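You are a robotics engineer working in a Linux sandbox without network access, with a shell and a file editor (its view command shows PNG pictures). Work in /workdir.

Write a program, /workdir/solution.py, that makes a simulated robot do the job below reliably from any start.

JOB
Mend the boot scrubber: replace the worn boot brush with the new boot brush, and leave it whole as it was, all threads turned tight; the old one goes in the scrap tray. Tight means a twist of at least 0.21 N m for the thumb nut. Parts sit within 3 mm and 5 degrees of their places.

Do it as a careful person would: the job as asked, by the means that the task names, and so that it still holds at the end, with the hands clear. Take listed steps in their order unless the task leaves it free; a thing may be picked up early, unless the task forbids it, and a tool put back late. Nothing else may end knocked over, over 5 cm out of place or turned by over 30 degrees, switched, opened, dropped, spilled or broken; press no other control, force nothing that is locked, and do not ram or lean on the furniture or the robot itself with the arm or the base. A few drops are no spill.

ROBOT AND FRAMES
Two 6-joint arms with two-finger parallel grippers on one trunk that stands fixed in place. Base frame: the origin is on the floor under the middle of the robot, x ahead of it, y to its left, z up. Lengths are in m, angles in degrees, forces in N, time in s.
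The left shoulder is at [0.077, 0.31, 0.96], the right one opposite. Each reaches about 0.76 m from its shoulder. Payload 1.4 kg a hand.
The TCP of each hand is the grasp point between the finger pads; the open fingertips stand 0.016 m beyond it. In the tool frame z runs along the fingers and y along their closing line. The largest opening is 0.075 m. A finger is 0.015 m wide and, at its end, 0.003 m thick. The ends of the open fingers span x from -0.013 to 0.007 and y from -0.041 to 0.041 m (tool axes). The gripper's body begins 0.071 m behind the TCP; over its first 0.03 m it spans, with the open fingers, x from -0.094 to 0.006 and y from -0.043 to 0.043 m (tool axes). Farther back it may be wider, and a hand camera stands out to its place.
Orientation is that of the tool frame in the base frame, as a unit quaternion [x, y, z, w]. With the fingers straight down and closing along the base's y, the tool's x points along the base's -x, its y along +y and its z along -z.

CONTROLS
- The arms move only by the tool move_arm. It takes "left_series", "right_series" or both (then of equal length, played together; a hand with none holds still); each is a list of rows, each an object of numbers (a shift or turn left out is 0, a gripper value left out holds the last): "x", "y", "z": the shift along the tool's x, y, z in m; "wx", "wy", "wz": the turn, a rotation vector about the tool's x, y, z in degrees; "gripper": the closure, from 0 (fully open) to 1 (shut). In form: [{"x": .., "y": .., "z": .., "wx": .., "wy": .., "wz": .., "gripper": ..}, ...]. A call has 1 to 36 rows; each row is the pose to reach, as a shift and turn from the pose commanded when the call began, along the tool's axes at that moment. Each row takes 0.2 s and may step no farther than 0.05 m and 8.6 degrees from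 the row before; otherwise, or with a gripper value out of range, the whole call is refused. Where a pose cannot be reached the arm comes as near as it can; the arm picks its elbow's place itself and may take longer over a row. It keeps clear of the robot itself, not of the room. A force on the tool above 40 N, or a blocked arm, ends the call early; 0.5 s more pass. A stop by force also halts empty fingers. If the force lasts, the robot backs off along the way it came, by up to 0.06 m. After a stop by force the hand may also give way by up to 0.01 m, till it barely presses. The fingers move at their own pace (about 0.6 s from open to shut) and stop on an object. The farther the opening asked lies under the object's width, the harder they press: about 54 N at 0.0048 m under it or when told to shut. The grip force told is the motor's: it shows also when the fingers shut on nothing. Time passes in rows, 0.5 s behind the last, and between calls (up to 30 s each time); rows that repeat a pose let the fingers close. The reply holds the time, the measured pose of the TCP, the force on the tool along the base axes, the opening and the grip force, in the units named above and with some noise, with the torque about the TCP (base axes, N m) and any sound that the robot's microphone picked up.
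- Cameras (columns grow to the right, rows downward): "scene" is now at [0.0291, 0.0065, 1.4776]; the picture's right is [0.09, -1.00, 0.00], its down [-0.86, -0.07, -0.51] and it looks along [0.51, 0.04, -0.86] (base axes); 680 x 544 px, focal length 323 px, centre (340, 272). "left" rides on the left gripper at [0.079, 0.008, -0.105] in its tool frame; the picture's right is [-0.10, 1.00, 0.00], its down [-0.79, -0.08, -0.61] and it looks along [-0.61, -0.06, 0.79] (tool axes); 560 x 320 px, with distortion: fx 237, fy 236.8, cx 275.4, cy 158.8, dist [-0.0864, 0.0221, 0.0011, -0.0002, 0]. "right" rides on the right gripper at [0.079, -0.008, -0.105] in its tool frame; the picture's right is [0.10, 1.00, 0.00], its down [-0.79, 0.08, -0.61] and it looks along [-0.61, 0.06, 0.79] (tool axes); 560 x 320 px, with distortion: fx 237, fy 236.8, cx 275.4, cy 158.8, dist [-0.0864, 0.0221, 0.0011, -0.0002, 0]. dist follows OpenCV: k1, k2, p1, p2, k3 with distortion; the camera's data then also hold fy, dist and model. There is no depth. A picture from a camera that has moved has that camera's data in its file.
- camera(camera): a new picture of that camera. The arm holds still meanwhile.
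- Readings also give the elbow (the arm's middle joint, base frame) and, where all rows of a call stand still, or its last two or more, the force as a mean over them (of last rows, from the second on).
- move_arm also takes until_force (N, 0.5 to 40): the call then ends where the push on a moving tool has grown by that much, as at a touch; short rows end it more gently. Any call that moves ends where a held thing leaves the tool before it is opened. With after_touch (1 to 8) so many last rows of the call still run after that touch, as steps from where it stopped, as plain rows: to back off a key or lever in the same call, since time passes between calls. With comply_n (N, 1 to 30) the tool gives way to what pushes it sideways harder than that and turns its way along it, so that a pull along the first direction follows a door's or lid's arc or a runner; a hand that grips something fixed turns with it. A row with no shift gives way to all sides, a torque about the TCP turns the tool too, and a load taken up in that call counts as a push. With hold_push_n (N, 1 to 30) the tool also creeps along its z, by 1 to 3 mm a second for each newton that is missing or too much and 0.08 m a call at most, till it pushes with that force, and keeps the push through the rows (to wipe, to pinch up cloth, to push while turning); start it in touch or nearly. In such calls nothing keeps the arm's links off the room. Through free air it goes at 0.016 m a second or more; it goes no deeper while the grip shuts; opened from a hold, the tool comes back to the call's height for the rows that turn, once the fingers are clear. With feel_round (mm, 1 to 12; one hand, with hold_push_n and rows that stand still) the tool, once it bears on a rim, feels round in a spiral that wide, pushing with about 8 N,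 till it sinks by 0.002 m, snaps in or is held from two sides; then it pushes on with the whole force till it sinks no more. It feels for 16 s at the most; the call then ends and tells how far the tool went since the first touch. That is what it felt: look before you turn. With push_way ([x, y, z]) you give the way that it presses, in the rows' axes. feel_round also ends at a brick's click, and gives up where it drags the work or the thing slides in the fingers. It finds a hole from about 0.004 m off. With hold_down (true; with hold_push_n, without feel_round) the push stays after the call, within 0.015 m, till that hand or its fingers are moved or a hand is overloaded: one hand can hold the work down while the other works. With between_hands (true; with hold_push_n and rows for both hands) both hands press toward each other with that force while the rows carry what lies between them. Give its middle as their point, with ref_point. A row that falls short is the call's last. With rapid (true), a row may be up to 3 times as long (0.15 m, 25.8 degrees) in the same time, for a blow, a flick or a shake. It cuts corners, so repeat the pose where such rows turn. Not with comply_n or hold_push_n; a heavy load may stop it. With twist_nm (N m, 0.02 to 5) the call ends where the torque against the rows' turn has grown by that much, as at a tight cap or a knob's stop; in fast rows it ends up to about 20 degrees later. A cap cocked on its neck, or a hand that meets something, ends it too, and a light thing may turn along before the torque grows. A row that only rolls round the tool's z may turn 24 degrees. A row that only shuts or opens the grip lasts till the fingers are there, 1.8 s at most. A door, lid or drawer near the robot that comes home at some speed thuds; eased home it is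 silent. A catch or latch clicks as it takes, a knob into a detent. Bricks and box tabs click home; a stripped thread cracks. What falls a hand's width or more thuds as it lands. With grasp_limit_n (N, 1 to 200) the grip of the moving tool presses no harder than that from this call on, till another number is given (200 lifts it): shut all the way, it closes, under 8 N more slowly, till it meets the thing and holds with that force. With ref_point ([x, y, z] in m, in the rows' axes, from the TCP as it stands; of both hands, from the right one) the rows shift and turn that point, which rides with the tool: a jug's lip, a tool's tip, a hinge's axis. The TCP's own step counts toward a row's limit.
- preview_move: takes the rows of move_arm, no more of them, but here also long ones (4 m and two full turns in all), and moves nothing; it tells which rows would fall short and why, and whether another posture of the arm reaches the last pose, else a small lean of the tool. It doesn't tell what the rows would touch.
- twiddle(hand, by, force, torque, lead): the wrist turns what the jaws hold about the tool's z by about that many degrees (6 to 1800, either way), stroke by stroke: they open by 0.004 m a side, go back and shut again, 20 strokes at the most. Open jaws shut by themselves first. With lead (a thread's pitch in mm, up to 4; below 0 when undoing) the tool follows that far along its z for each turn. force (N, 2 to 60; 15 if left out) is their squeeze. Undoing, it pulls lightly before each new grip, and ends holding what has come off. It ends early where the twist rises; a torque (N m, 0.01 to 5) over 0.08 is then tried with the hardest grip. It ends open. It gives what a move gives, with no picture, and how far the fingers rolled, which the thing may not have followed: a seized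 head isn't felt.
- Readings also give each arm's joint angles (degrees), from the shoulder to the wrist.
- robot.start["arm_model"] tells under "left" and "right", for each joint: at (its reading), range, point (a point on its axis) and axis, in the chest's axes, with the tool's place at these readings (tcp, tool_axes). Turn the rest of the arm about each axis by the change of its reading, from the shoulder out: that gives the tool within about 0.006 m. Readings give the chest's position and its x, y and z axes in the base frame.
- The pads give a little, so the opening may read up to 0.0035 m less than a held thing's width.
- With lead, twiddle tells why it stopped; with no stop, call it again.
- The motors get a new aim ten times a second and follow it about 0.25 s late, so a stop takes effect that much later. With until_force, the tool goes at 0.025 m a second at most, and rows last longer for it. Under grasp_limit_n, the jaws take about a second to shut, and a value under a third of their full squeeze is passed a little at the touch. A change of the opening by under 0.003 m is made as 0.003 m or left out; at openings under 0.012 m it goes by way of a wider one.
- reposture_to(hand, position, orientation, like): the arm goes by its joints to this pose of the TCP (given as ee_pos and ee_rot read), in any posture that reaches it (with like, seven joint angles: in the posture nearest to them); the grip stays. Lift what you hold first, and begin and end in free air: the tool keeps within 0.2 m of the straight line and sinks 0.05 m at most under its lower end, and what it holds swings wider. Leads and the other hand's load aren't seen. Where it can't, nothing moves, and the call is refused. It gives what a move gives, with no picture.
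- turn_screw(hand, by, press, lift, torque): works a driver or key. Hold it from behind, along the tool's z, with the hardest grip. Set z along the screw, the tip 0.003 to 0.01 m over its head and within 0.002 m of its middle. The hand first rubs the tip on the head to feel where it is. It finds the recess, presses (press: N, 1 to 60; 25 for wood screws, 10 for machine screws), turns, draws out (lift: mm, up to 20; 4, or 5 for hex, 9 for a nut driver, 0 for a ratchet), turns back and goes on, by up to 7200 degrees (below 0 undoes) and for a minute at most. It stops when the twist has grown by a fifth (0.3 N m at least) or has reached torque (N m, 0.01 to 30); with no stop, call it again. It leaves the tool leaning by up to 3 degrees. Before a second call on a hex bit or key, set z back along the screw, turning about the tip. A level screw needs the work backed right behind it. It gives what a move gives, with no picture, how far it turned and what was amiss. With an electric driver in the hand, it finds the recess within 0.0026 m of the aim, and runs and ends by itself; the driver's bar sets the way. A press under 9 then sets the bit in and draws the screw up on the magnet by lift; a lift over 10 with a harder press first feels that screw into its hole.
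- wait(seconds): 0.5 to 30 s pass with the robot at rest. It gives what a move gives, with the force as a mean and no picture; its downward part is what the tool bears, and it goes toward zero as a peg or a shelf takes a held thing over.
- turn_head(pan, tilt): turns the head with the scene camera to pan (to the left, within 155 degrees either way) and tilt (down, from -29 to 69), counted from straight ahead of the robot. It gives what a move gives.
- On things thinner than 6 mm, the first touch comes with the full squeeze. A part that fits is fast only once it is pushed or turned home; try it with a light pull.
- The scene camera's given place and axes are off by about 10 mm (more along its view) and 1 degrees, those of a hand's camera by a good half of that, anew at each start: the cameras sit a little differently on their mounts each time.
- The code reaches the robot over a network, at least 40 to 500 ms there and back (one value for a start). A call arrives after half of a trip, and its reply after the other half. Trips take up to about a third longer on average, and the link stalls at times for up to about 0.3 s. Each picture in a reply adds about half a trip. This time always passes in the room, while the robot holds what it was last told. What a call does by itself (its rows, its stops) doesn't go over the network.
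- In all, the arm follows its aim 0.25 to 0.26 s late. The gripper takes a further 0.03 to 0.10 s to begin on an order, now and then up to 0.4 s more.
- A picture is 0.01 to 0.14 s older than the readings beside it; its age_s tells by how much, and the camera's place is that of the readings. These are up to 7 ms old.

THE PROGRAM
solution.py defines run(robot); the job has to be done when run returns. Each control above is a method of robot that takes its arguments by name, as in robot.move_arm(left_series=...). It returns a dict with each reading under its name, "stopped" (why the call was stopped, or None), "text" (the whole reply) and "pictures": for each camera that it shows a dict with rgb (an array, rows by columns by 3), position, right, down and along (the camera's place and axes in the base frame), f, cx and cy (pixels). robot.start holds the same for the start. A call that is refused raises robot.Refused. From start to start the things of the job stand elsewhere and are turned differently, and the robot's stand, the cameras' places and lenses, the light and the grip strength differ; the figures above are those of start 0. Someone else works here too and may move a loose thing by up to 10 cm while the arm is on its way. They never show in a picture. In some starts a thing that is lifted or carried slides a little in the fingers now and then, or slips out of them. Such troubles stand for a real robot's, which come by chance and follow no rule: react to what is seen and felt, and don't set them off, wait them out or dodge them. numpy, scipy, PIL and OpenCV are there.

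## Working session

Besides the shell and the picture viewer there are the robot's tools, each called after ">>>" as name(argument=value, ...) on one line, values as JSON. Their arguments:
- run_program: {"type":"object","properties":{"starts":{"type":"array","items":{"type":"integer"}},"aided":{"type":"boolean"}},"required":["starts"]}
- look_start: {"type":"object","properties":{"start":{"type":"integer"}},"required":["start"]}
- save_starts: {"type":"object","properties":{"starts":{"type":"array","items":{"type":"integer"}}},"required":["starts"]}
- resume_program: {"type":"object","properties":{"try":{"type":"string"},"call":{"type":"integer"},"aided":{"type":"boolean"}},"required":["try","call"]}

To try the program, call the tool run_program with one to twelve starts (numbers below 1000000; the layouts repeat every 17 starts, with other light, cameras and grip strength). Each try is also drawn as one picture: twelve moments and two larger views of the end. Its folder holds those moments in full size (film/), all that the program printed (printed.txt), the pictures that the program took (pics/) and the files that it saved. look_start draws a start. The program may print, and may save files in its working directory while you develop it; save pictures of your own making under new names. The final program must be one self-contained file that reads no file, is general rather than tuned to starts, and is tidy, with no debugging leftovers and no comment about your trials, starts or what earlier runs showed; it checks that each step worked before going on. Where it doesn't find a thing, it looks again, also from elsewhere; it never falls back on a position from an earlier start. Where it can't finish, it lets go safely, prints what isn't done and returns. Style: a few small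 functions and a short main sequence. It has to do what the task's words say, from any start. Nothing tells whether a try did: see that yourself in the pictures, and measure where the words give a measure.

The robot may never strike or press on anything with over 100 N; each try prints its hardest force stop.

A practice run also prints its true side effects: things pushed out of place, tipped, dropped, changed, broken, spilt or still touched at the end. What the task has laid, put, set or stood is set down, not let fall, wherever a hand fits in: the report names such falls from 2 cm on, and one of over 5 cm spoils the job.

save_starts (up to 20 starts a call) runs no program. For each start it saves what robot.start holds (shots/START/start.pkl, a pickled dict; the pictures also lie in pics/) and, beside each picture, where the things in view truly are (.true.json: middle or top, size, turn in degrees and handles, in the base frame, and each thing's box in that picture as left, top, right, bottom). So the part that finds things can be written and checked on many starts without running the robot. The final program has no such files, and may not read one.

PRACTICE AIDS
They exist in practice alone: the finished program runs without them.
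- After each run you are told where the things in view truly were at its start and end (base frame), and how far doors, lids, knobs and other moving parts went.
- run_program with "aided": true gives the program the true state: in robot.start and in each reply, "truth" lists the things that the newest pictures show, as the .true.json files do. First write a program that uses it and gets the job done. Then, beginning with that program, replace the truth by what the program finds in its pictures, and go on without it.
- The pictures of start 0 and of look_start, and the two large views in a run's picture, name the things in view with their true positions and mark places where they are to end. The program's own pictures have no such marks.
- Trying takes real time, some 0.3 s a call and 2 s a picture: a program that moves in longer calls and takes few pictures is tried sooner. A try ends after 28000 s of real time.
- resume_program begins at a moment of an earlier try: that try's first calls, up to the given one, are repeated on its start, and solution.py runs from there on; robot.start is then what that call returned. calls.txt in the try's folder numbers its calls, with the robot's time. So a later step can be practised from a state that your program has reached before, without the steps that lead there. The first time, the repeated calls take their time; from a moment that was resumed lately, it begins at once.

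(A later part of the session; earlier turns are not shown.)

```bash
cd /workdir; cat src/j_fallen.py src/l_nudge.py; cat plantest.py off.py
```

```text
# ---------------------------------------------------------------- a nut that has fallen

SIDES = (50, -50, 0)  # the hand's rolls for looking at one spot from three sides
# the tilts and yaws at which a nut can rest: upright, on its head, on hub and rim, on its rim
LIES = [(0, 0), (180, 0), *product((47, 90), range(0, 360, 30))]


def nut_spots(world, nut, middle):
    """Poses near middle at which the nut can lie and most pictures show one, the clearest first."""
    views, found = [hand_view(world, middle, CRUISE + 0.05, roll) for roll in SIDES], []
    for view in views:
        view.black_out(world.shape([other for other in (world.new, *world.nuts) if other is not nut], view.pose))
    for height in (0, PLATE_TOP, NUT_SEAT, NUT_SEAT + THREAD_LENGTH):
        plane = shift(*middle[:2, 3], BENCH + height)
        maps = np.array([brass_map(view, plane @ shift(z=0.014), 70) for view in views])
        score = 0.7 * np.median(maps, 0) + 0.3 * maps.mean(0)
        for cell in np.argwhere((score == cv2.dilate(score, np.ones((9, 9)))) & (score > 0.3)):
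            found.append((score[tuple(cell)], plane @ shift(*(cell[::-1] - 70) * CELL)))
    DEBUG("spots", *[(round(float(s), 2), (p[:3, 3] * 1000).round().tolist()) for s, p in sorted(found, key=lambda f: -f[0]) if world.may_lie(nut, p, 0.008)][:4])
    return [pose for _, pose in sorted(found, key=lambda f: -f[0]) if world.may_lie(nut, pose, 0.008)]


def examine(world, nut, spot):
    """Look closely at a spot and note how the nut lies there. False if it doesn't."""
    views, fits = [hand_view(world, spot, CRUISE, roll) for roll in SIDES], []
    for tilt, yaw in LIES:
        nut.tip(tilt)
        poses, shares = zip(*[world.match(view, nut, spot @ turn(z=yaw), (15, 15, 1, 2, 2, 12), 12) for view in views])
        fits.append((np.mean(shares), tilt, level(poses[np.argmax(shares)])))
    share, tilt, pose = max(fits, key=lambda fit: fit[0])
    DEBUG("lies", [(round(float(f[0]), 2), f[1], round(yaw_of(f[2]))) for f in sorted(fits, key=lambda f: -f[0])[:5]], pose[:3, 3] * 1000)
    if share > 0.5:
        nut.tip(tilt)
        nut.pose = pose
    return share > 0.5


def find_nut(world, nut):
    """Search where the nut was lost, and then along the front of the scrubber."""
    for middle in [nut.pose] + [world.base.pose @ shift(x, -0.1) for x in (-0.15, 0.15, -0.35, 0.35)]:
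        if any(examine(world, nut, spot) for spot in nut_spots(world, nut, middle)[:2]):
            return
    raise Failed(f"the {nut.name} is nowhere to be seen")


def plan_swing(world, nut, pose, tilt):
    """An arm, a yaw and two leans between which the hand, over bare bench, turns a nut toward upright; or None."""
    arms = sorted(world.arms, key=lambda arm: -arm.side * pose[1, 3])
    angles = range(0, 180, 15) if tilt == 180 else [0]
    spans = [(-38, 38)] if tilt == 180 else [(-24, 24), (-10, 35), (-35, 10), (5, 35), (-35, -5)]
    for span, arm, angle, way in product(spans, arms, angles, (1, -1)):
        yaw, leans = yaw_of(pose) + angle + 90 - 90 * way, span[::way]
        hands = [hand_at(pose @ shift(z=nut.hold), yaw, lean) for lean in leans]
        if all(fits_hand(world, arm, nut, hand, 4) and is_clear(world, nut, hand) for hand in hands):
            return arm, yaw, *leans
    return None


def swing(world, nut, arm, yaw, first, last):
    """Grip the nut with the hand at one lean, and set it down again at another."""
    take_turn(world, arm)
    arm.grip(nut.opening)
    arm.travel(aloft(arm, on_nut(nut, yaw, 0)))
    for lean in (0, first):
        arm.line(on_nut(nut, yaw, lean, 0.04))
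        if not look(world, arm, nut, RESTING, 16, nut.least_share()):
            raise Mishap(f"the {nut.name} is not where it was")
    square = shift(*nut.pose[:3, 3]) @ turn(z=yaw)
    arm.settle(on_nut(nut, yaw, first, 0.018), 0.0015)
    arm.line(on_nut(nut, yaw, first), speed=0.03, touching=True)
    arm.grip(0)
    nut.parts, nut.pose = world.shape([nut], square), square
    take(arm, nut)
    carry(arm, on_nut(nut, yaw, first, 0.018), on_nut(nut, yaw, last, 0.018))
    lower(arm, on_nut(nut, yaw, last))
    release(arm)


def set_down(world, arm, place):
    """Carry the load to a place on the bench, whatever way up it is."""
    thing, pose = arm.load, carry_over(world, arm, place).pose
    arm.settle(shift(z=0.016) @ pose @ arm.grasp, 0.002)
    lower(arm, pose @ arm.grasp)
    release(arm)
    thing.pose = pose


def fetch(world, nut):
    """Take the nut, as it lies, to a part of the bench where the hand can swing."""
    for place in (place for least in (0.075, 0.05, 0.025) for place in free_places(world, nut, least)):
        if plan_swing(world, nut, place.pose, 180) and plan(world, nut, place):
            return set_down(world, pick(world, nut, place), place)
    return nudge(world, nut)


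def set_upright(world, nut):
    """Find a loose nut and right it, swing by swing."""
    for _ in range(8):
        find_nut(world, nut)
        handy = plan(world, nut, Place(None, nut.pose))
        if nut.tilt == 0 and (handy or on_stud(world, nut)):
            return
        way = nut.tilt and plan_swing(world, nut, nut.pose, nut.tilt)
        DEBUG("swing", nut.tilt, way and (way[0].name, way[1:]), bool(handy))
        if way:
            swing(world, nut, *way)
        else:
            (fetch if handy else nudge)(world, nut)
    raise Mishap(f"the {nut.name} does not stand upright")


# ---------------------------------------------------------------- a thing that no grip fits

SHUT = 0.0, 0.0  # the width and opening of fingers that push


def slides(world, thing):
    """Straight, free moves over known ground that take a thing away from its neighbours; the best first."""
    def openness(move):
        x, y = np.int32((points + move - thing.pose[:3, 3])[:, :2] / CELL + 120.5).T
        return np.minimum(space[y, x], 0.03).mean()

    def is_free(move):
        x, y = on_map(points + move * (1 + 0.03 / norm(move))).T
        return ground[y, x].all() and world.room(points + move + [0, 0, 0.006], thing) > -0.003

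    points, ground = apply(thing.pose, thing.skin), world.bare.copy()
    for known in (world.base, thing):
        cv2.fillConvexPoly(ground, cv2.convexHull(on_map(apply(known.pose, known.skin))), 1)
    ground = cv2.morphologyEx(ground, cv2.MORPH_CLOSE, np.ones((21, 21)))
    low = relief(world.shape(world.besides(thing), np.eye(4)), thing.pose, 120) < BENCH + 0.028
    space = cv2.distanceTransform(np.uint8(low), cv2.DIST_L2, 5) * CELL
    moves = [length * turn(z=yaw_of(world.base.pose) + angle)[:3, 0]
             for length, angle in product((0.04, 0.07, 0.11), range(0, 360, 15))]
    moves = [move for move in moves if openness(move) > openness(0 * move) + 0.001
             and all(is_free(move * t) for t in np.linspace(0.1, 1, 10))]
    return sorted(moves, key=lambda move: norm(move) / 12 - openness(move))


def pushers(world, thing, move):
    """Yields arms with tool poses just behind a thing, from which the shut fingers would push it along move."""
    points, parts = apply(thing.pose, thing.skin), hand_room(*SHUT)[0]
    course = shift(*points.mean(0)[:2]) @ turn(z=np.degrees(np.arctan2(move[1], move[0])))
    levels = np.arange(points[:, 2].min() + 0.0115, points[:, 2].max(), 0.007)
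    points = np.vstack([points, points - [0, 0, 0.02]])  # the fingers also have to get down there
    for z, aside, lean, yaw, arm in product(levels, (0, 0.004, -0.004), (0, 25), range(0, 360, 45), world.arms):
        middle = hand_at(course @ shift(0, aside, z), yaw_of(course) + yaw, lean)
        if arm.reaches(middle, -4):
            line = (shift(*course[:3, 0] * -back) @ middle for back in np.arange(0.01, 0.25, 0.003))
            yield arm, next(pose for pose in line if clearance(apply(inv(pose), points), parts) > 0.004)


def push(world, arm, thing, start, move):
    """Look at the thing, bring the shut fingers down behind it, and push."""
    take_turn(world, arm)
    arm.grip(FULL_OPENING)
    arm.travel(aloft(arm, start, max(CRUISE, thing.heights(thing.pose).max() + 0.05)))
    before = thing.pose
    look(world, arm, thing, RESTING, 16, thing.least_share())
    start = shift(*(thing.pose - before)[:3, 3]) @ start
    arm.grip(0)
    for height in (0.04, 0.015):
        arm.settle(shift(z=height) @ start, 0.0015)
    arm.line(start, shift(*move) @ start, speed=0.03, touching=True)
    thing.pose = shift(*move) @ thing.pose
    arm.relax()
    rise(arm)
    arm.grip(FULL_OPENING)


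def nudge(world, thing):
    """Push a thing into the open."""
    for margin, move in product((1, -4), slides(world, thing)):
        for arm, start in pushers(world, thing, move):
            path = [shift(*move * t) @ start for t in np.linspace(0, 1, 8)] + [shift(z=0.03) @ start]
            if all(fits_hand(world, arm, thing, pose, margin, SHUT) for pose in path):
                DEBUG("nudge", thing.name, arm.name, margin, (inv(world.base.pose) @ thing.pose)[:3, 3] * 1000, (inv(world.base.pose)[:3, :3] @ move) * 1000, "roll", round(arm.roll(start)), "slant", round(slant(start)), (start - thing.pose)[:3, 3] * 1000)
                return push(world, arm, thing, start, move)
    raise Mishap(f"the {thing.name} lies where no hand can get at it")


import sys; sys.path.insert(0,'/workdir')
import pickle,glob,numpy as np,dev,cv2,mont,time
dev.load(globals()); dev.SAVE[0]=False
out=[]
import json
PICS={15: ('036_start83', 286), 16: ('036_start84', 228), 0: ('036_start85', 232), 1: ('037_start1', 231), 2: ('037_start2', 228), 3: ('037_start3', 265), 4: ('036_start89', 229), 5: ('037_start5', 229), 6: ('037_start6', 236), 7: ('037_start7', 245), 8: ('036_start93', 251), 13: ('032_start81', 277), 14: ('037_start14', 229), 10: ('037_start10', 243), 12: ('037_start12', 232), 9: ('037_start9', 234)}
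def picture(run,n,cam='scene'):
    p=json.load(open(f'/workdir/runs/{run}/pics/{n:03d}_{cam}.json')); p['rgb']=cv2.imread(f'/workdir/runs/{run}/pics/{n:03d}_{cam}.png')[:,:,::-1].copy(); return p
def DEBUG(k,*a):
    if k in('plan',): out.append('%s %d %d %d/%d'%(a[1][0],a[2],a[3]*1000,a[4],a[5]))
for i in range(17):
    S=pickle.load(open(glob.glob('runs/01[56]_start%d/S.pkl'%(i+17))[0],'rb')); v=View(picture(*PICS[i]) if i in PICS else S['scene']); T={t['name']:t for t in S['truth']}
    class R: start=pickle.load(open('shots/%d/start.pkl'%i,'rb'))
    w=World(R); t0=time.time(); err=[]
    for t,k in((w.base,'scrubber base'),(w.tray,'scrap tray'),(w.new,'new boot brush')):
        pass
        w.move(t,shift(*T[k]['centre'][:2],.78)@turn(z=T[k]['yaw']))
    seen=w.base.pose.copy(); p,sh=w.match(v,w.base,seen,(20,20,20,2,2,2),20); v.pose=seen@inv(p)@v.pose
    t1=time.time(); out.clear(); J=job(w)
    for n in w.nuts:
        a,l,y=plan_strokes(w,n); out.append('%s %d %d'%(a.name[0],l,np.ptp(y)))
        n.pose=w.base.pose@shift(w.seats[n][0,3],-.068,PLATE_TOP)
    w.frame.host=None;w.frame.pose=shift(-5)
    plan(w,w.worn,J[4][3]) or out.append('NO worn'); w.worn.pose=shift(-5);w.worn.host=None
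    plan(w,w.new,J[5][3]) or out.append('NO new'); w.new.pose=J[5][3].pose
    w.frame.pose=J[6][3].pose
    w.bare=bare_bench(v,WORK_AREA,MAP_CELLS)
    P=list(free_places(w,w.frame)); p=next((p for p in P if plan(w,w.frame,p)),None); out.append('NO frame' if not p else '%d/%d:(%d,%d,%d)'%(P.index(p),len(P),*p.pose[:2,3]*1000,yaw_of(p.pose)))
    for n in w.nuts: plan(w,n,Place(w.base,w.seats[n]@shift(z=.0075))) or out.append('NO nut')
    print(i,err,' | '.join(out),'%.0f %.0f'%(t1-t0,time.time()-t1))
"""offline world from a run's saved state; arm put at a saved picture's pose"""
import sys; sys.path.insert(0,'/workdir')
import pickle,json,numpy as np,dev,cv2
dev.load(globals()); dev.SAVE[0]=False
def log(*a):
    with np.printoptions(precision=2,suppress=True,linewidth=200): print(*a)
dev.log=log
def world_at(run,state):
    st=pickle.load(open(f'/workdir/runs/{run}/state_{state}.pkl','rb'))
    class R: start=pickle.load(open(f'/workdir/runs/{run}/start.pkl','rb'))
    w=World(R); w.told={a.name:a.mount for a in w.arms}; th=lambda i: None if i is None else w.things[i]
    for a,d in zip(w.arms,st['arms']): d.pop('limits',0); a.__dict__.update(d); a.load=th(a.load)
    for t,(p,h,*s) in zip(w.things,st['poses']): t.pose=p; t.host=th(h); t.seated=bool(s and s[0])
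    w.__dict__.update(st['extra'])
    if w.bare.shape[0]==401: w.bare=np.pad(np.uint8(w.bare>0),50)
    return w
def picture(run,n,cam):
    p=json.load(open(f'/workdir/runs/{run}/pics/{n:03d}_{cam}.json')); p['rgb']=cv2.imread(f'/workdir/runs/{run}/pics/{n:03d}_{cam}.png')[:,:,::-1].copy(); return p
def view_at(w,run,n,cam,opening):
    v=View(picture(run,n,cam)); a=w.arms[cam=='right']
    off=a.offsets; a.offsets=off*0; a.joints=a.solve(v.pose@inv(w.told[cam])); a.offsets=off; a.opening=opening
    v.pose=a.pose@a.mount; v.hand=[p.at(inv(a.mount)) for p in hand_parts(opening,a.side)]; return a,v
def fit_input(run,n):
    d,P,guess,spread,O,reach=pickle.load(open(f'/workdir/runs/{run}/fits/{n:03d}.pkl','rb'))
    v=View.__new__(View); v.__dict__.update(d); v.rgb=cv2.imread(f'/workdir/runs/{run}/'+d['file'])[:,:,::-1].copy()
    v.colour=cv2.GaussianBlur((v.rgb@OPPONENT.T).astype(np.float32),(0,0),.6)
    def mk(d): p=Part.__new__(Part); p.__dict__.update(d); return p
    return v,[mk(p) for p in P],guess,spread,[mk(p) for p in O],reach
def vec(M): return to_vector(M)*([1000]*3+[57.3]*3)
```

```bash
cd /workdir; cat src/g_calibrate.py; cat lg.py lg.sh story3.py; ls runs | grep 042
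```

```text
# ---------------------------------------------------------------- looking about

PAD = shift(-0.0025, 0, 0.008)  # the spot on the finger pads that takes hold
CRUISE = BENCH + 0.125  # an empty hand travels at this height


def hand_at(place, yaw=0.0, lean=0.0):
    """Tool pose with the pads at a place: turned to yaw, then leaning about the closing line, camera side down."""
    return shift(*place[:3, 3]) @ turn(z=yaw) @ turn(y=-lean) @ DOWN @ inv(PAD)


def at_height(pose, z):
    return shift(z=z - pose[2, 3]) @ pose


def aloft(arm, pose, z=CRUISE):
    return arm.eased(at_height(pose, z), range(0, 50, 5), 4)


def rise(arm, z=CRUISE):
    if arm.pose[2, 3] < z - 0.01:
        arm.line(*[aloft(arm, arm.pose, step) for step in np.linspace(arm.pose[2, 3], z, 5)[1:]], speed=0.15)


def go_home(arm, y=0.45):
    goal = hand_at(shift(0.26, y * arm.side, 1.02))
    if gap(arm.pose, goal)[0] > 0.04:
        rise(arm)
        arm.travel(goal)


def take_turn(world, arm):
    """Get the other arm out of this one's way, and this one up from the bench."""
    for other in world.arms:
        if other is not arm and other.pose[1, 3] * other.side < 0.43:
            go_home(other)
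    rise(arm)


def hand_view(world, place, z, roll):
    """A picture of a place by the nearer hand, which stands back from it at that height."""
    arm = world.arms[int(place[1, 3] < 0)]
    yaw = arm.bearing(place) + roll
    take_turn(world, arm)
    arm.travel(aloft(arm, hand_at(shift(*place[:3, 3]) @ turn(z=yaw) @ shift(-0.07), yaw, 5), z))
    return arm.snap()


def head_view(world, pan=12):
    for arm in world.arms:
        go_home(arm, 0.6 if arm.side > 0 else 0.45)
    world.robot.turn_head(pan=pan, tilt=56)
    view = View(world.robot.camera(camera="scene")["pictures"]["scene"])
    view.pose = world.head_error @ view.pose
    return view


def find(world, thing):
    """Search for a thing with the nearer hand's camera and the head's, from one side after another."""
    known = thing.pose[0, 3] > 0
    middle = thing.pose if known else WORK_AREA
    for roll, pan, least in ((0, 12, 1.25), (50, -10, 1.15), (-50, 35, 1.0)):
        if (known or roll) and world.search(hand_view(world, middle, CRUISE + 0.06, roll), thing, middle, 0.2, least):
            return
        if world.search(head_view(world, pan), thing, WORK_AREA, 0.55, least):
            return
    raise Failed(f"the {thing.name} is nowhere to be seen")


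def look(world, arm, thing, spread, reach, least=0.45):
    """Correct the poses of a thing's host and of the thing by the hand's camera. False if it isn't seen."""
    view = arm.snap()
    if thing.host and world.fit(view, thing.host, spread, reach):
        return thing.seated or world.fit(view, thing, CLOSELY, 10, least)
    return not thing.seated and world.fit(view, thing, spread, reach, least)


def map_bench(world):
    world.bare |= bare_bench(head_view(world), WORK_AREA, MAP_CELLS)


def on_map(points):
    """The column and row of each point on the map of the bench."""
    return np.clip(np.int32(apply(inv(WORK_AREA), points)[..., :2] / CELL + MAP_CELLS + 0.5), 0, 2 * MAP_CELLS)


def is_clear(world, thing, pose):
    """Whether the low parts of a hand at this pose are all over bare bench, or out over its front edge."""
    points = apply(pose, hand_room(thing.width, thing.opening)[1])
    x, y = on_map(points[points[:, 2] < BENCH + 0.05]).T
    return np.all((world.bare[y, x] > 0) | (x > np.percentile(np.nonzero(world.bare)[1], 90)))


def free_places(world, thing, least=0.015):
    """Places for a thing with at least so much bare bench around it, roomy ones to its front left first."""
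    free, found, near = world.bare.copy(), [], shift(-0.2, 0.2) @ thing.pose
    for other in world.besides(thing):
        cv2.fillConvexPoly(free, cv2.convexHull(on_map(apply(other.pose, other.skin))), 0)
    room = cv2.distanceTransform(free, cv2.DIST_L2, 5) * CELL
    spots = np.argwhere(room[::3, ::3] > 0.04)[:, ::-1] * 3
    for angle in [0] if thing in world.nuts else range(0, 180, 15):
        footprint = np.unique(np.int32(apply(turn(z=angle), thing.skin)[:, :2] / CELL), axis=0)
        x, y = np.clip(spots[:, None] + footprint, 0, 2 * MAP_CELLS).T
        margins, offsets = room[y, x].min(0), (spots - MAP_CELLS) * CELL
        costs = norm(offsets - (inv(WORK_AREA) @ near)[:2, 3], axis=1) - 5 * np.minimum(margins, 0.04)
        while (margins > least).any():
            best = np.argmin(np.where(margins > least, costs, np.inf))
            found.append((costs[best], WORK_AREA @ shift(*offsets[best]) @ turn(z=angle)))
            margins[norm(offsets - offsets[best], axis=1) < 0.06] = 0
    return [Place(None, pose) for _, pose in sorted(found, key=lambda f: f[0])]


# ---------------------------------------------------------------- getting to know the arms

def find_camera_mount(arm):
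    """Where the hand camera truly sits, from how it sees its own fingers in front of the wall."""
    rise(arm, 1.0)
    go_home(arm)
    for lean in (80, 95, 65):
        arm.travel(hand_at(shift(0.40, 0.3 * arm.side, 1.15), 0, lean))
        view = arm.snap()
        fits = [fit_outline(view, hand_parts(arm.opening, arm.side), shift(x, y) @ inv(arm.mount),
                            (8, 8, 8, 0.5, 0.5, 0.5), reach=24)
                for x, y in product((-0.009, 0, 0.009), repeat=2)]
        seen, share = max(fits, key=lambda fit: fit[1])
        seen, share = fit_outline(view, hand_parts(arm.opening, arm.side), seen, (5, 5, 5, 0.3, 0.3, 0.3))
        DEBUG("mount", share, to_vector(inv(arm.mount) @ inv(seen)) * 1000)
        if share > 0.75:
            arm.mount = inv(seen)
            return
    raise Failed(f"the {arm.name} hand's camera does not show its fingers")


def fit_joint_offsets(world, guess, sightings):
    """What the arms' joint readings are off by, and where the scrubber stands, so that all sightings agree."""
    def misses(x):
        offsets = dict(zip(world.arms, x[6:].reshape(2, 6)))
        gaps = [to_vector(inv(arm.forward(joints + offsets[arm])[0] @ seen) @ guess @ from_vector(x[:6]))
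                for arm, joints, seen in sightings]
        return np.r_[np.ravel(gaps / np.repeat([.001, .004], 3)), x / ([.015, .015, .002, .001, .001] + [.03] * 13)]

    best = least_squares(misses, np.zeros(18), loss="soft_l1").x
    world.move(world.base, guess @ from_vector(best[:6]))
    for arm, offsets in zip(world.arms, best[6:].reshape(2, 6)):
        arm.offsets = offsets
    DEBUG("cal", np.degrees(best[6:]), world.base.pose[:3, 3] * 1000, yaw_of(world.base.pose), np.abs(misses(best)[:-18]).max())


def find_joint_offsets(world):
    """Look at the scrubber with each hand from several postures."""
    base, guess, sightings = world.base, at_height(level(world.base.pose), BENCH), []
    for arm in world.arms:
        go_home(arm)
        take_turn(world, arm)
        count = 0
        for u, v, z, lean, roll in ((.08, -.06, .16, 15, 0), (.16, -.02, .14, 15, -50), (.04, -.02, .14, 5, 45),
                                    (.10, -.03, .14, 35, 25), (.125, 0, .11, 10, -25)):
            spot = guess @ shift(-u * arm.side, v)
            arm.travel(aloft(arm, hand_at(spot, arm.bearing(spot) + roll * arm.side, lean), BENCH + z))
            view = arm.snap()
            tries = [world.match(view, base, base.pose @ shift(x, y), (20, 20, 20, 6, 6, 6), 24)
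                     for x, y in product((0,) if count else (-0.03, 0, 0.03), repeat=2)]
            pose, share = max(tries, key=lambda t: t[1])
            if share > 0.6:
                sightings.append((arm, arm.joints, inv(arm.pose) @ pose))
                fit_joint_offsets(world, guess, sightings)
                count += 1
        if count < 3:
            raise Failed(f"the {arm.name} hand's camera does not find the scrubber")


def get_ready(world):
    for arm in world.arms:
        find_camera_mount(arm)
    find(world, world.base)
    seen = world.base.pose
    find_joint_offsets(world)
    world.head_error = world.base.pose @ inv(seen)
    for thing in (world.new, world.tray, world.tray):  # the second look at the tray is a close one
        find(world, thing)
        DEBUG("found", thing.name, thing.pose[:3, 3] * 1000, yaw_of(thing.pose))
    map_bench(world)


import sys,re
run,step=sys.argv[1:3]; drop=sys.argv[3] if len(sys.argv)>3 else r'^  t'; W=int(sys.argv[4]) if len(sys.argv)>4 else 170
on=False
for l in open(f'/workdir/runs/{run}/dbg.txt'):
    if l.startswith('====='): on=step=='all' or l.split()[1] in step.split(',')
    if on and not re.search(drop,l):
        l=l.rstrip().replace('np.float64','')
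        if 'truth' in l:
            for a,b in(("scrubber ","scr"),("scraper f","fra"),("new boot ","new"),("worn boot","wor"),("thumb nut","nut"),("scrap tra","tra"),("'",""),(", ",","),(".0,",",")): l=l.replace(a,b)
        l=re.sub(r'\[[^\]]*\]',lambda m:re.sub(r'(\d\.\d)\d+',r'\1',m[0]),l); l=re.sub(r'(\d\.\d\d)\d+',r'\1',l)
        print(re.sub(r'\[ ','[',re.sub(' +',' ',l)).replace(' ]',']')[:W])
#!/bin/bash
python /workdir/lg.py "$@"
import sys,re
for run in sys.argv[1:]:
    L=open(f'runs/{run}/dbg.txt').read().split('\n'); out='#### '+run
    for i,l in enumerate(L):
        if l.startswith('====='): out+='\n'+l[6:7]+': '
        elif l.startswith('lies'):
            f=eval(l[5:l.index(']')+1])[0]; out+=f'<{f[0]} {f[1]}°> '
        elif l.startswith('spots') and len(l)<8: out+='(none) '
        elif l.startswith('swing'): out+='S ' if '(' in l else 'F ' if 'True' in l else ''
        elif l.startswith('nudge'): out+='N('+re.sub(r'\s+',' ',re.sub(r'\.\d+','',l[15:l.index('roll')]))+') '
        elif l.startswith('via'): out+='VIA '
        elif l.startswith('MISHAP'): out+='DROP ' if 'test' in l else '!'+re.sub('the (left nut|right nut) ','',l[7:])+'! '
        elif l.startswith(('CYCLE','FAILED')): out+=l[:60]
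    print(out)
042_start1
042_start10
042_start12
042_start14
042_start2
042_start4
042_start7
042_start9
```

```bash
cd /workdir; cat src/k_askew.py
```

```text
# ---------------------------------------------------------------- a brush or frame that has fallen

ENDS = (90, -90)  # the hand's rolls for looking at a frame that is edge-on from the front
RAY_STEP, RAY_CELLS = 0.006, np.array([200, 120])  # a grid of a camera's rays, so many to each side


def surface(parts, rng, count=500):
    """Points strewn over the outside of the parts, their normals, and the part that each lies on."""
    hulls = [ConvexHull(part.corners) for part in parts]
    faces = np.vstack([hull.points[hull.simplices] for hull in hulls])
    areas = norm(np.cross(faces[:, 1] - faces[:, 0], faces[:, 2] - faces[:, 0]), axis=1)
    k = rng.choice(len(faces), count, p=areas / areas.sum())
    points = (faces[k] * rng.dirichlet([1, 1, 1], count)[..., None]).sum(1)
    normals = np.vstack([hull.equations[:, :3] for hull in hulls])[k]
    outside = [clearance([point], parts) > 0 for point in points + 0.001 * normals]
    owners = np.repeat(range(len(parts)), [hull.nsimplex for hull in hulls])[k]
    return points[outside], normals[outside], owners[outside]


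def evidence(world, view, thing):
    """Along each ray: how much better each part's colour fits than what else is there, and how far off that is."""
    def unlike(colour):
        light = np.clip((seen * colour).sum(-1) / (colour * colour).sum(-1), 0.5, 1.5)
        return np.minimum(norm(seen - light[..., None] * colour, axis=-1), 25)

    x, y = np.meshgrid(*[np.arange(-n, n + 1) * RAY_STEP for n in RAY_CELLS])
    rays, others = np.stack([x, y, np.ones_like(x)], -1), world.shape(world.besides(thing), view.pose) + view.hand
    depths = np.array([depth_to(part, rays.reshape(-1, 3)).reshape(x.shape) for part in others])
    ground = rays * (view.pose[2, 3] - BENCH) / np.maximum(-rays @ view.pose[2, :3, None], 0.1)
    x, y = on_map(apply(view.pose, ground)).T
    covered, rgb = np.isfinite(depths.min(0)), view.sample(view.pixels(rays)) @ inv(OPPONENT).T
    bare = (cv2.erode(world.bare, np.ones((7, 7)))[y, x].T > 0) & view.shows(rays) & ~covered
    cast = np.median([*rgb[bare], COLOURS["bench"]], 0) / COLOURS["bench"]
    seen = (rgb / cast * np.sqrt(cast[1])) @ OPPONENT.T
    clutter = np.where(bare, np.inf, np.minimum(unlike(OPPONENT @ COLOURS["pale"]), 15))
    rival = np.where(covered, unlike(np.array([part.colour for part in others])[depths.argmin(0)]),
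                     np.minimum(unlike(OPPONENT @ COLOURS["bench"]), clutter))
    return np.float32([(rival - unlike(part.colour)) * view.shows(rays) for part in thing.parts]), depths.min(0)


def relief(parts, middle, cells):
    """A map of the height of the parts around middle, each made a little slimmer."""
    heights = np.zeros((2 * cells + 1,) * 2, np.float32)
    for part in sorted(parts, key=lambda part: part.corners[:, 2].max()):
        rim = cv2.convexHull(np.int32(np.round((part.corners[:, :2] - middle[:2, 3]) / CELL + cells)))
        cv2.fillConvexPoly(heights, rim, part.corners[:, 2].max() - BENCH)
    return BENCH + cv2.erode(heights, np.ones((3, 3)))


class Guesser:
    """Searches near middle for the pose, at any slant, in which a thing rests on something and its colours fit best.

    A guess is the place of the thing's centre with its roll, pitch and yaw."""

    def __init__(self, world, thing, views, middle):
        self.rng, self.views, self.middle = world.rng, views, middle[:2, 3]
        self.foot = shift(z=-thing.skin[:, 2].max() / 2)
        self.points, self.normals, self.owner = surface([part.at(self.foot) for part in thing.parts], self.rng)
        self.heights = relief(world.shape(world.besides(thing), np.eye(4)), middle, 120)
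        self.clues = [evidence(world, view, thing) for view in views]

    def place(self, guesses):
        """The surface's points and normals for each guess, and how high it floats."""
        turns = Rotation.from_euler("xyz", guesses[:, 3:]).as_matrix().transpose(0, 2, 1)
        at = self.points @ turns + guesses[:, None, :3]
        x, y = np.clip(np.int32((at[..., :2] - self.middle) / CELL + 120.5), 0, 240).transpose(2, 0, 1)
        return at, self.normals @ turns, (at[..., 2] - self.heights[y, x]).min(1)

    def rate(self, guesses, blur, strictness=2000):
        at, facing, afloat = self.place(guesses)
        total = -strictness * np.maximum(abs(afloat) - 0.006, 0)
        for view, (fits, depth) in zip(self.views, self.clues):
            seen, towards = apply(inv(view.pose), at), view.pose[:3, 3] - at
            cell = np.int32(seen[..., :2] / np.maximum(seen[..., 2:], 0.01) / RAY_STEP + RAY_CELLS + 0.5)
            x, y = np.clip(cell, 0, 2 * RAY_CELLS).transpose(2, 0, 1)
            shown = np.maximum((facing * towards).sum(2), 0) * (seen[..., 2] < depth[y, x] + 0.005)
            blurred = np.array([cv2.GaussianBlur(fit, (0, 0), blur) for fit in fits])
            total += (blurred[self.owner, y, x] * shown / norm(towards, axis=2)).mean(1)
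        return total

    def guess(self, pose):
        centre = pose @ inv(self.foot)
        return np.r_[centre[:3, 3], Rotation.from_matrix(centre[:3, :3]).as_euler("xyz")]

    def best(self, near, roll, spread, thousands, blurs):
        """Strew guesses near a pose and roll, drop them, and breed the best while the pictures get sharper."""
        mean = self.guess(near) * [1, 1, 1, 0, 1, 1] + [0, 0, 0, np.radians(roll), 0, 0]
        guesses = self.rng.normal(mean, spread, (thousands * 1000, 6))
        guesses[:, 2] -= np.hstack([self.place(some)[2] for some in np.split(guesses, thousands)])
        for blur in blurs:
            scores = np.hstack([self.rate(some, blur) for some in np.split(guesses, len(guesses) // 1000)])
            best = guesses[np.argsort(-scores)[:50]]
            guesses = self.rng.normal(np.repeat(best, 20, 0), blur * np.array([.0012, .0012, .0008, .025, .01, .01]))
        return from_vector(np.r_[best[0, :3], Rotation.from_euler("xyz", best[0, 3:]).as_rotvec()]) @ self.foot


def share_seen(world, thing, views, pose):
    return np.mean([world.match(view, thing, pose, CLOSELY, 8)[1] for view in views])


def over_studs(world, thing, pose):
    """Whether this is the frame, down on its seat. Round a brush it shows little of its outline."""
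    return thing is world.frame and gap(pose, world.base.pose @ world.seats[thing])[0] < 0.005 and tilt_of(pose) < LEVEL


def fit_askew(world, thing, views, middle):
    """Note the thing's pose near middle that suits the pictures best. False if none is good."""
    def judge(pose):
        for view in 2 * views:
            pose = world.match(view, thing, pose, (6, 6, 6, 5, 3, 3), 10)[0]
        likeness = guesser.rate(guesser.guess(pose)[None], 1, 0)[0]
        odds = 0.15 * over_studs(world, thing, pose) - 0.3 * (not world.may_lie(thing, pose, 0.008))
        return share_seen(world, thing, views, pose) + 0.03 * likeness + odds, pose

    guesser = Guesser(world, thing, views, middle)
    fits = [judge(guesser.best(middle, roll, [.06, .06, 0, .4, .2, .5], 12, np.geomspace(7, 1, 12)))
            for roll in (0, 70, -70, 180)] + [judge(thing.pose), judge(world.base.pose @ world.seats[world.frame])]
    near = max(fits, key=lambda fit: fit[0])[1]
    fits += [judge(guesser.best(near, roll, [.004, .004, 0, .05, .05, .05], 1, (1.5, 1))) for roll in range(0, 360, 30)]
    score, thing.pose = max(fits, key=lambda fit: fit[0])
    DEBUG("askew", thing.name, [(round(float(f[0]), 2), round(tilt_of(f[1]))) for f in sorted(fits, key=lambda f: -f[0])[:3]], thing.pose[:3, 3] * 1000, Rotation.from_matrix(thing.pose[:3, :3]).as_euler("xyz", True))
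    return score > 0.68


def find_askew(world, thing):
    """Find a loose brush or frame at any slant: where it was lost, on the scrubber, or level anywhere."""
    thing.grip_across(np.eye(4), thing.full_width)
    lost = level(thing.pose)
    middles = lost, world.base.pose @ shift(-0.1), world.base.pose @ shift(0.1)
    for middle, rolls in product(middles, (SIDES, ENDS)):
        views = [hand_view(world, middle, CRUISE + 0.06, roll) for roll in rolls]
        thing.pose = middle
        found = any(world.search(view, thing, middle, 0.2, 1) for view in views)
        if found and share_seen(world, thing, views, thing.pose) > 0.93:
            DEBUG("askew", thing.name, "level", round(share_seen(world, thing, views, thing.pose), 2), round(tilt_of(thing.pose)), thing.pose[:3, 3] * 1000)
            return
        if fit_askew(world, thing, views, middle):
            return
    thing.pose = lost
    find(world, thing)


def grips_on(world, thing):
    """Frames along whose y axis the fingers can close on a thing, each with the width there."""
    top, along, across = thing.skin[:, 2].max(), (-0.055, -0.03, 0, 0.03, 0.055), (-0.012, 0, 0.012)
    if thing is world.frame:  # across the rails, or on a scraper blade
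        grips = [(shift(x), 0.06) for x in along]
        grips += [(shift(x, y, 0.015) @ turn(z=90), 0.003) for x, y in product((-0.0784, 0.0784), across)]
    else:  # across the board or the bristles, from the board's back to the bristles' tips, or on the board's end
        grips = [(shift(x, 0, 0.011), 0.052) for x in (-0.08, *along, 0.08)]
        grips += [(shift(x, 0, top - 0.01), 0.036) for x in along]
        grips += [(shift(x, y * 0.7, top / 2) @ turn(x=90), top) for x, y in product(along, across)]
        grips += [(shift(x, y, 0.009) @ turn(x=90), 0.018) for x, y in product((-0.086, 0.086), across)]
    return [(grip @ turn(z=angle), width) for grip, width in grips for angle in (0, 180)]


def rolls_for(thing, grasp):
    """The least rolls at which a hand, slanted far or very far, can set a thing down and open."""
    points = apply(grasp, hand_room(thing.width + 0.006, thing.opening)[1])
    rolls = [roll for roll in sorted(range(-180, 180, 5), key=abs) if slant(turn(x=roll) @ grasp) < 58
             and apply(turn(x=roll), points)[:, 2].min() > thing.heights(turn(x=roll)).min() - 0.004]
    return {*rolls[:1], *[roll for roll in rolls if slant(turn(x=roll) @ grasp) < 46][:1]}


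def holds_on(world, thing, margin):
    """The ways to grip a thing as it lies, each with a roll at which to set it down; the likelier ones first."""
    ways = []
    for (grip, width), lean in product(grips_on(world, thing), range(-180, 180, 10)):
        grasp = grip @ hand_at(np.eye(4), 0, lean)
        thing.grip_across(grip, width, 0.012)
        if slant(thing.pose @ grasp) > 46:
            continue
        parts, points = hand_room(width + 0.006, thing.opening)
        lowest = apply(thing.pose @ grasp, points)[:, 2].min()
        if lowest < BENCH or clearance(apply(inv(grasp), thing.skin), parts) < 0:
            continue
        arms = [arm for arm in world.arms
                if all(fits_hand(world, arm, thing, viewpoint(thing, grasp, up), margin) for up in (0, 0.035))]
        for arm, roll in product(arms, rolls_for(thing, grasp)):
            first, last = slant(thing.pose @ grasp), slant(turn(x=roll) @ grasp)
            effort = max(abs(roll), 4 * abs(roll) - 105) + first / 2 + max(last / 2, 2 * last - 68) + 300 * abs(grip[0, 3])
            ways.append((effort + world.rng.normal(0, 4 * thing.mishaps), arm, grip, width, grasp, roll))
    return [way[1:] for way in sorted(ways, key=lambda way: way[0])]


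def lay_on_bench(world, thing):
    """Take a thing, by any grip, to a free place and set it down as nearly upright as can be."""
    places = [(place, least) for least in (0.04, 0.015, 0) for place in free_places(world, thing, least)]
    ways = ((margin, *hold) for margin in (1, -6) for hold in holds_on(world, thing, margin))
    for margin, arm, grip, width, grasp, roll in ways:
        thing.grip_across(grip, width, 0.012)
        tipped = shift(z=-thing.heights(turn(x=roll)).min()) @ turn(x=roll)
        handy = shift(0.38, 0.25 * arm.side, BENCH)
        for place, _ in sorted(places, key=lambda p: gap(p[0].pose, handy)[0] - 6 * p[1])[:40]:
            found = route(world, arm, thing, [thing.pose], grasp, Place(None, place.pose @ tipped), margin)
            hands = [found[1].pose @ grasp, drawn_out(found[1].pose @ grasp)] if found else []
            if hands and all(is_clear(world, thing, hand) and arm.reaches(hand, margin) for hand in hands):
                DEBUG("right", thing.name, arm.name, "width", width, grip[:3, 3] * 1000, "roll", roll, "slants", round(slant(thing.pose @ grasp)), round(slant(found[1].pose @ grasp)), "margin", margin, found[1].pose[:3, 3] * 1000)
                seize(world, arm, thing, grasp)
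                set_down(world, arm, found[1])
                return
    nudge(world, thing)


def set_level(world, thing):
    """Find a loose brush or frame and see to it that it lies level."""
    for _ in range(4):
        find_askew(world, thing)
        if over_studs(world, thing, thing.pose):
            thing.pose, thing.host, thing.seated = world.base.pose @ world.seats[thing], world.base, True
        if tilt_of(thing.pose) < LEVEL:
            return
        lay_on_bench(world, thing)
    raise Mishap(f"the {thing.name} does not lie level")
```

```bash
cd /workdir; python story3.py 042_start1 042_start14 042_start12; ls runs/042_start1 | head -30; ./lg.sh 042_start1 all '^  t|^look|^cand' 150 | grep -v '^move' | head -70
```

```text
#### 042_start1!is held awkwardly! <0.99 0°> !is not in the fingers! <0.67 47°> F <0.93 47°> F <0.95 47°> F !is not in the fingers! <0.76 47°> S !met something! <0.99 0°> 
0: DROP <0.99 0°> CYCLE OK 1
1: DROP <0.83 180°> F !the right hand met something! <0.91 180°> F !is not in the fingers! <0.83 180°> F !the right hand met something! <0.49 47°> <0.88 180°> F !is not in the fingers! <0.92 180°> F !is not in the fingers! <0.84 180°> F !the right hand met something! <0.88 180°> F <1.0 180°> S !met something! <1.0 180°> F <1.0 180°> S !met something! <0.99 180°> S <0.99 0°> CYCLE OK 9
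2: DROP <0.38 47°> (none) <0.38 90°> (none) (none) FAILED Failed('the right nut is nowhere to be seen') Traceba
#### 042_start14
0: DROP <1.0 180°> F <1.0 180°> S <1.0 0°> !the left hand met something! <1.0 0°> CYCLE OK 2
1: DROP <0.72 47°> N(left 1 [-100 -42 18] [-70. 0. -0] ) <0.93 47°> F <0.87 90°> F !the left hand met something! <0.84 90°> F !the left hand met something! <0.87 90°> F !the left hand met something! <0.85 90°> F !the left hand met something! <0.87 90°> F !the left hand met something! <0.87 90°> F !the left hand met something! <0.9 90°> F !the left hand met something! <0.89 90°> F !the left hand met something! <0.88 90°> F !the left hand met something! FAILED Failed('the left nut is not in its place') Traceback 
#### 042_start12
0: DROP <0.93 0°> !lies where no hand can get at it! <0.93 0°> FAILED Refused('row 1 steps farther than a row can; nothing 
calls.txt
dbg.txt
film
film.png
fits
moves.pkl
pics
printed.txt
solution.py
start.pkl
state_0.pkl
===== 0 cycle 325
plan right nut right 10 0 28.85 29.07
MISHAP dropped for the test
 truth 337 (scr,303,86,819,-95,0) (new,388,396,802,9,0) (fra,303,86,828,-95,0) (nut,314,210,828,-95,0) (nut,244,-10,810,163,19) (wor,303,86,818,-95,0)
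spots (0.63, [248.0, -11.0, 798.0])
 truth [(nut,314,210,828,-95,0),(nut,240,-9,807,163,0)]
lies [(0.9, 0, 0), (0.6, 180, 0), (0.5, 47, -125), (0.5, 47, -152), (0.5, 47, -90)] [246.1 -10.5 798.3]
 truth [(nut,314,210,828,-95,0),(nut,240,-9,807,163,0)]
plan right nut left 0 0 -101.66 -101.66
plan right nut left 0 0 -101.66 -11.47
trail right nut 4.6
trail right nut 2.3
lower 10.9 [0.9 0.1 9.9]
lower 5.9 [0.3 0.1 6.7]
lower 0.9 [0.9 -1.1 1.8]
lower -4.1 [0.3 -1.0 -3.2]
lower -9.1 [0.5 -1.1 -3.4]
lower -14.1 [0.7 -1.0 -4.0]
put right nut True 1.5
 truth 383 (scr,303,86,819,-95,0) (new,388,396,802,9,0) (fra,303,86,828,-95,0) (nut,314,210,828,-95,0) (nut,226,-31,807,-113,0) (wor,303,86,818,-95,0)
CYCLE OK 1
===== 1 cycle 383
plan right nut right 5 0 48.99 28.94
settle 2 2.1
MISHAP dropped for the test
 truth 397 (scr,303,86,819,-95,0) (new,388,396,802,9,0) (fra,304,86,828,-95,0) (nut,314,210,828,-95,0) (nut,212,3,807,-53,180) (wor,303,86,818,-95,0) 
spots (0.58, [219.0, -2.0, 798.0])
 truth [(nut,314,210,828,-95,0),(nut,212,3,807,-53,180)]
lies [(0.8, 180, 0), (0.6, 0, 0), (0.4, 47, -87), (0.4, 47, -171), (0.4, 47, -143)] [217.9 2.3 798.3]
 truth [(nut,314,210,828,-95,0),(nut,212,3,807,-53,180)]
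plan right nut left 5 0 -18.42 -18.42
swing 180 None True
plan right nut right -5 0 -122.95 -6.25
plan right nut right -5 0 -122.95 -6.25
settle 2 31.9
MISHAP the right hand met something
 truth 422 (scr,303,86,819,-95,0) (new,388,396,802,9,0) (fra,304,86,828,-95,0) (nut,314,210,828,-95,0) (nut,212,3,807,-53,180) (wor,303,86,818,-95,0) 
spots (0.39, [217.0, -5.0, 798.0]) (0.33, [202.0, 13.0, 820.0])
 truth [(nut,314,210,828,-95,0),(nut,212,3,807,-53,180)]
lies [(0.9, 180, 0), (0.7, 0, 0), (0.4, 47, -85), (0.4, 47, -174), (0.4, 47, -145)] [217.9 2.5 798.3]
 truth [(nut,314,210,828,-95,0),(nut,212,3,807,-53,180)]
plan right nut left 10 0 -18.37 -18.37
swing 180 None True
plan right nut right 25 0 17.66 54.76
plan right nut right 25 0 17.66 54.76
MISHAP the right nut is not in the fingers
 truth 448 (scr,303,86,819,-95,0) (new,388,396,802,9,0) (fra,304,86,828,-95,0) (nut,314,210,828,-95,0) (nut,212,3,808,-57,180) (wor,303,86,818,-95,0) 
spots (0.38, [210.0, -1.0, 798.0]) (0.38, [213.0, -13.0, 780.0]) (0.34, [204.0, 11.0, 820.0]) (0.3, [201.0, 17.0, 828.0])
 truth [(nut,314,210,828,-95,0),(nut,212,3,807,-57,180)]
lies [(0.8, 180, 0), (0.6, 0, 0), (0.4, 47, -146), (0.4, 47, -88), (0.4, 47, -120)] [217.2 3.4 798.3]
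 truth [(nut,314,210,828,-95,0),(nut,212,3,807,-57,180)]
plan right nut left 10 0 -18.25 -18.25
swing 180 None True
plan right nut right 25 0 17.57 54.76
plan right nut right 25 0 17.57 54.76
settle 2 8.4
MISHAP the right hand met something
 truth 474 (scr,303,86,819,-95,0) (new,388,396,802,9,0) (fra,304,86,828,-95,0) (nut,314,210,828,-95,0) (nut,212,3,807,-57,180) (wor,303,86,818,-95,0) 
spots (0.4, [213.0, -12.0, 780.0]) (0.38, [210.0, -0.0, 798.0]) (0.34, [204.0, 12.0, 820.0]) (0.31, [201.0, 18.0, 828.0])
 truth [(nut,314,210,828,-95,0),(nut,212,3,807,-57,180)]
lies [(0.4, 47, 121), (0.4, 47, 32), (0.4, 90, -91), (0.3, 90, -57), (0.3, 90, 89)] [217.0 4.4 780.0]
 truth [(nut,314,210,828,-95,0),(nut,212,3,807,-57,180)]
lies [(0.8, 180, -1), (0.6, 0, 1), (0.4, 47, -121), (0.4, 47, 121), (0.4, 47, -175)] [217.5 3.4 798.3]
 truth [(nut,314,210,828,-95,0),(nut,212,3,807,-57,180)]
plan right nut left 10 0 -18.87 -18.87
swing 180 None True
plan right nut right 25 0 17.04 54.76
plan right nut right 25 0 17.04 54.76
settle 2 2.8
settle 3 2.8
```

```bash
cd /workdir; cat tmp/drop_nut.py; head -c 6000 runs/042_start1/dbg.txt | grep -v '^look' | cut -c1-170 | head -5; grep -n -B22 -A6 'held awkwardly' runs/042_start1/dbg.txt | cut -c1-190 | head -60
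```

```text
import sys,pickle,traceback; sys.path.insert(0,'/workdir')
import dev; dev.load(globals())
def run(robot):
    pickle.dump(robot.start,open('start.pkl','wb')); w=World(dev.Proxy(robot)); dev.ROBOT[0]=w.robot
    rng=np.random.default_rng(int(robot.start['left_ee_pos'][1]*1e5))
    get_ready(w); nut=w.nuts[int(rng.integers(2))]; park=parking(w,nut); bring(w,nut,park); dev.save(w,'0'); sx=np.sign(w.seats[nut][0,3])
    for k in range(5):
        log('===== %d cycle'%k,w.robot.n)
        try:
            def act(world,thing):
                if first:
                    first.pop(); arm=pick(w,nut,park); rise(arm,BENCH+0.11)
                    for _ in range(200):
                        spot=w.base.pose@shift(sx*rng.uniform(.075,.11),-rng.uniform(.035,.058),rng.uniform(.062,.08))
                        H=hand_at(spot,arm.bearing(spot)+rng.uniform(-70,70),rng.uniform(0,40))
                        if fits_hand(w,arm,nut,H,2) and fits_hand(w,arm,nut,at_height(H,BENCH+.11),2): break
                    else: raise Failed('no spot')
                    arm.line(at_height(H,BENCH+.11),H); arm.settle(H,.002); nut.pose=arm.pose@inv(arm.grasp)
                    arm.grip(nut.opening); arm.load=None; raise Mishap('dropped for the test')
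                if on_stud(w,nut): return put(w,unscrew(w,nut),park)
                put(w,pick(w,nut,park),park)
            first=[1]; persist(act,w,nut,w.base); log('CYCLE OK',nut.mishaps)
        except Exception as e: log('FAILED',repr(e),traceback.format_exc()[-600:]); print('FAILED',e); break
    pickle.dump(dev.MOVES,open('moves.pkl','wb'))
    for a in w.arms: let_go(a); go_home(a)
  t2.1 l n 7 [ 257.4  451.4 1028.1] F [0.5 0.3 0.7] Tz 0.04 w 75.0 g 0.0 {'rapid': True}
  t4.5 l n 9 [ 390.3  298.2 1150.9] F [0.1 1.2 1. ] Tz -0.05 w 75.0 g 0.0 {'rapid': True}
mount 0.9391304347826087 [ 5.06  3.19 -3.47  3.33  5.6  -8.4 ]
  t6.5 r n 4 [ 397.6 -301.4  999.7] F [-0.3 -0.1 -1.2] Tz 0.03 w 75.0 g 0.1 
  t8.6 r n 7 [ 260.2 -449.5 1029.7] F [ 2.9 -2.3  2.8] Tz -0.02 w 75.0 g 0.0 {'rapid': True}
165-  t161.6 r n 13 [298.06 -36.6  844.71] F [ 3.7  2.9 -0.1] Tz 0.08 w 48.7 g 0.1 {'rapid': True}
166-  t163.2 r n 1 [298.16 -37.11 843.89] F [ 2.7  2.3 -0.2] Tz 0.03 w 31.6 g 53.0 
167-  t166.2 r n 12 [301.32 -39.65 845.92] F [2.6 3.  0.1] Tz -0.03 w 31.6 g 53.3 {'rapid': True}
168-  t167.0 r n 1 [300.35 -40.77 846.38] F [ 1.6 -0.3 -6.3] Tz -0.03 w 31.6 g 53.4 
169-pull 2.4920596428482655
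170-  t167.8 r n 1 [300.35 -40.66 846.08] F [ 0.7 -1.  -7. ] Tz -0.05 w 31.6 g 52.8 
171-  t168.8 r n 1 [297.94 -43.9  846.31] F [ 0.6  0.4 -2.6] Tz -0.03 w 48.7 g 0.0 
172-  t172.1 r n 13 [296.76 -37.05 845.66] F [ 4.   2.7 -0.7] Tz 0.0 w 48.7 g 0.1 {'rapid': True}
173-  t173.6 r n 1 [297.94 -37.23 845.47] F [ 2.1  2.1 -0.3] Tz 0.05 w 29.5 g 52.9 
174-  t176.7 r n 12 [300.79 -39.52 847.53] F [3.9 4.9 0.2] Tz -0.06 w 29.5 g 52.6 {'rapid': True}
175-  t177.5 r n 1 [300.02 -40.73 847.98] F [ 0.9 -1.  -9. ] Tz -0.01 w 29.5 g 52.8 
176-pull 2.506584789853994
177-  t178.3 r n 1 [300.99 -39.62 847.6 ] F [ 2.9  2.1 -2.9] Tz -0.07 w 29.5 g 53.2 
178-  t179.3 r n 1 [300.12 -40.73 847.28] F [ 0.8  0.8 -1.3] Tz -0.04 w 48.7 g 0.0 
179-  t182.5 r n 13 [297.93 -35.97 844.51] F [ 4.5  4.4 -0.3] Tz 0.03 w 48.7 g 0.1 {'rapid': True}
180-  t183.5 r n 1 [297.74 -36.77 844.32] F [ 2.4  1.6 -0.7] Tz 0.05 w 31.6 g 53.3 
181-  t186.6 r n 12 [300.72 -39.76 847.85] F [ 4.   3.4 -1.2] Tz -0.06 w 31.6 g 53.4 {'rapid': True}
182-  t187.4 r n 1 [300.32 -41.16 852.76] F [ 0.2 -0.4 -2.4] Tz 0.0 w 31.6 g 53.0 
183-pull 8.43345816915242
184-  t188.4 r n 2 [298.   -44.52 859.89] F [-0.1  0.2 -2.6] Tz -0.01 w 31.6 g 52.8 
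185-trail right nut 5.6
186-look right nut 0.95 [ 1.38  0.02 -0.54 -0.01  0.11 -0.  ] fit (76, 42)
187:MISHAP the right nut is held awkwardly
188-    truth 102 ('scrubber ', 303, 86, 819, -95.0, 0) ('new boot ', 388, 396, 802, 9.0, 0) ('scraper f', 303, 86, 828, -95.0, 0) ('thumb nut', 314, 210, 828, -95.0, 0) ('thumb nut', 290, -
189-  t189.7 r n 1 [298.1  -44.42 859.99] F [ 0.5 -0.3 -2. ] Tz -0.05 w 31.6 g 52.9 
190-  t199.1 r n 4 [298.01 -44.01 885.87] F [ 0.4  0.6 -3.4] Tz 0.02 w 31.6 g 53.2 
191-trail right nut 0.6
192-look right nut 0.98 [ 0.45 -0.01 -0.49 -0.01 -0.1   0.  ] fit (77, 42)
193-  t202.7 r n 13 [461.85 -53.21 889.12] F [-7.5 -4.6 -2.7] Tz -0.03 w 31.6 g 53.1 
```

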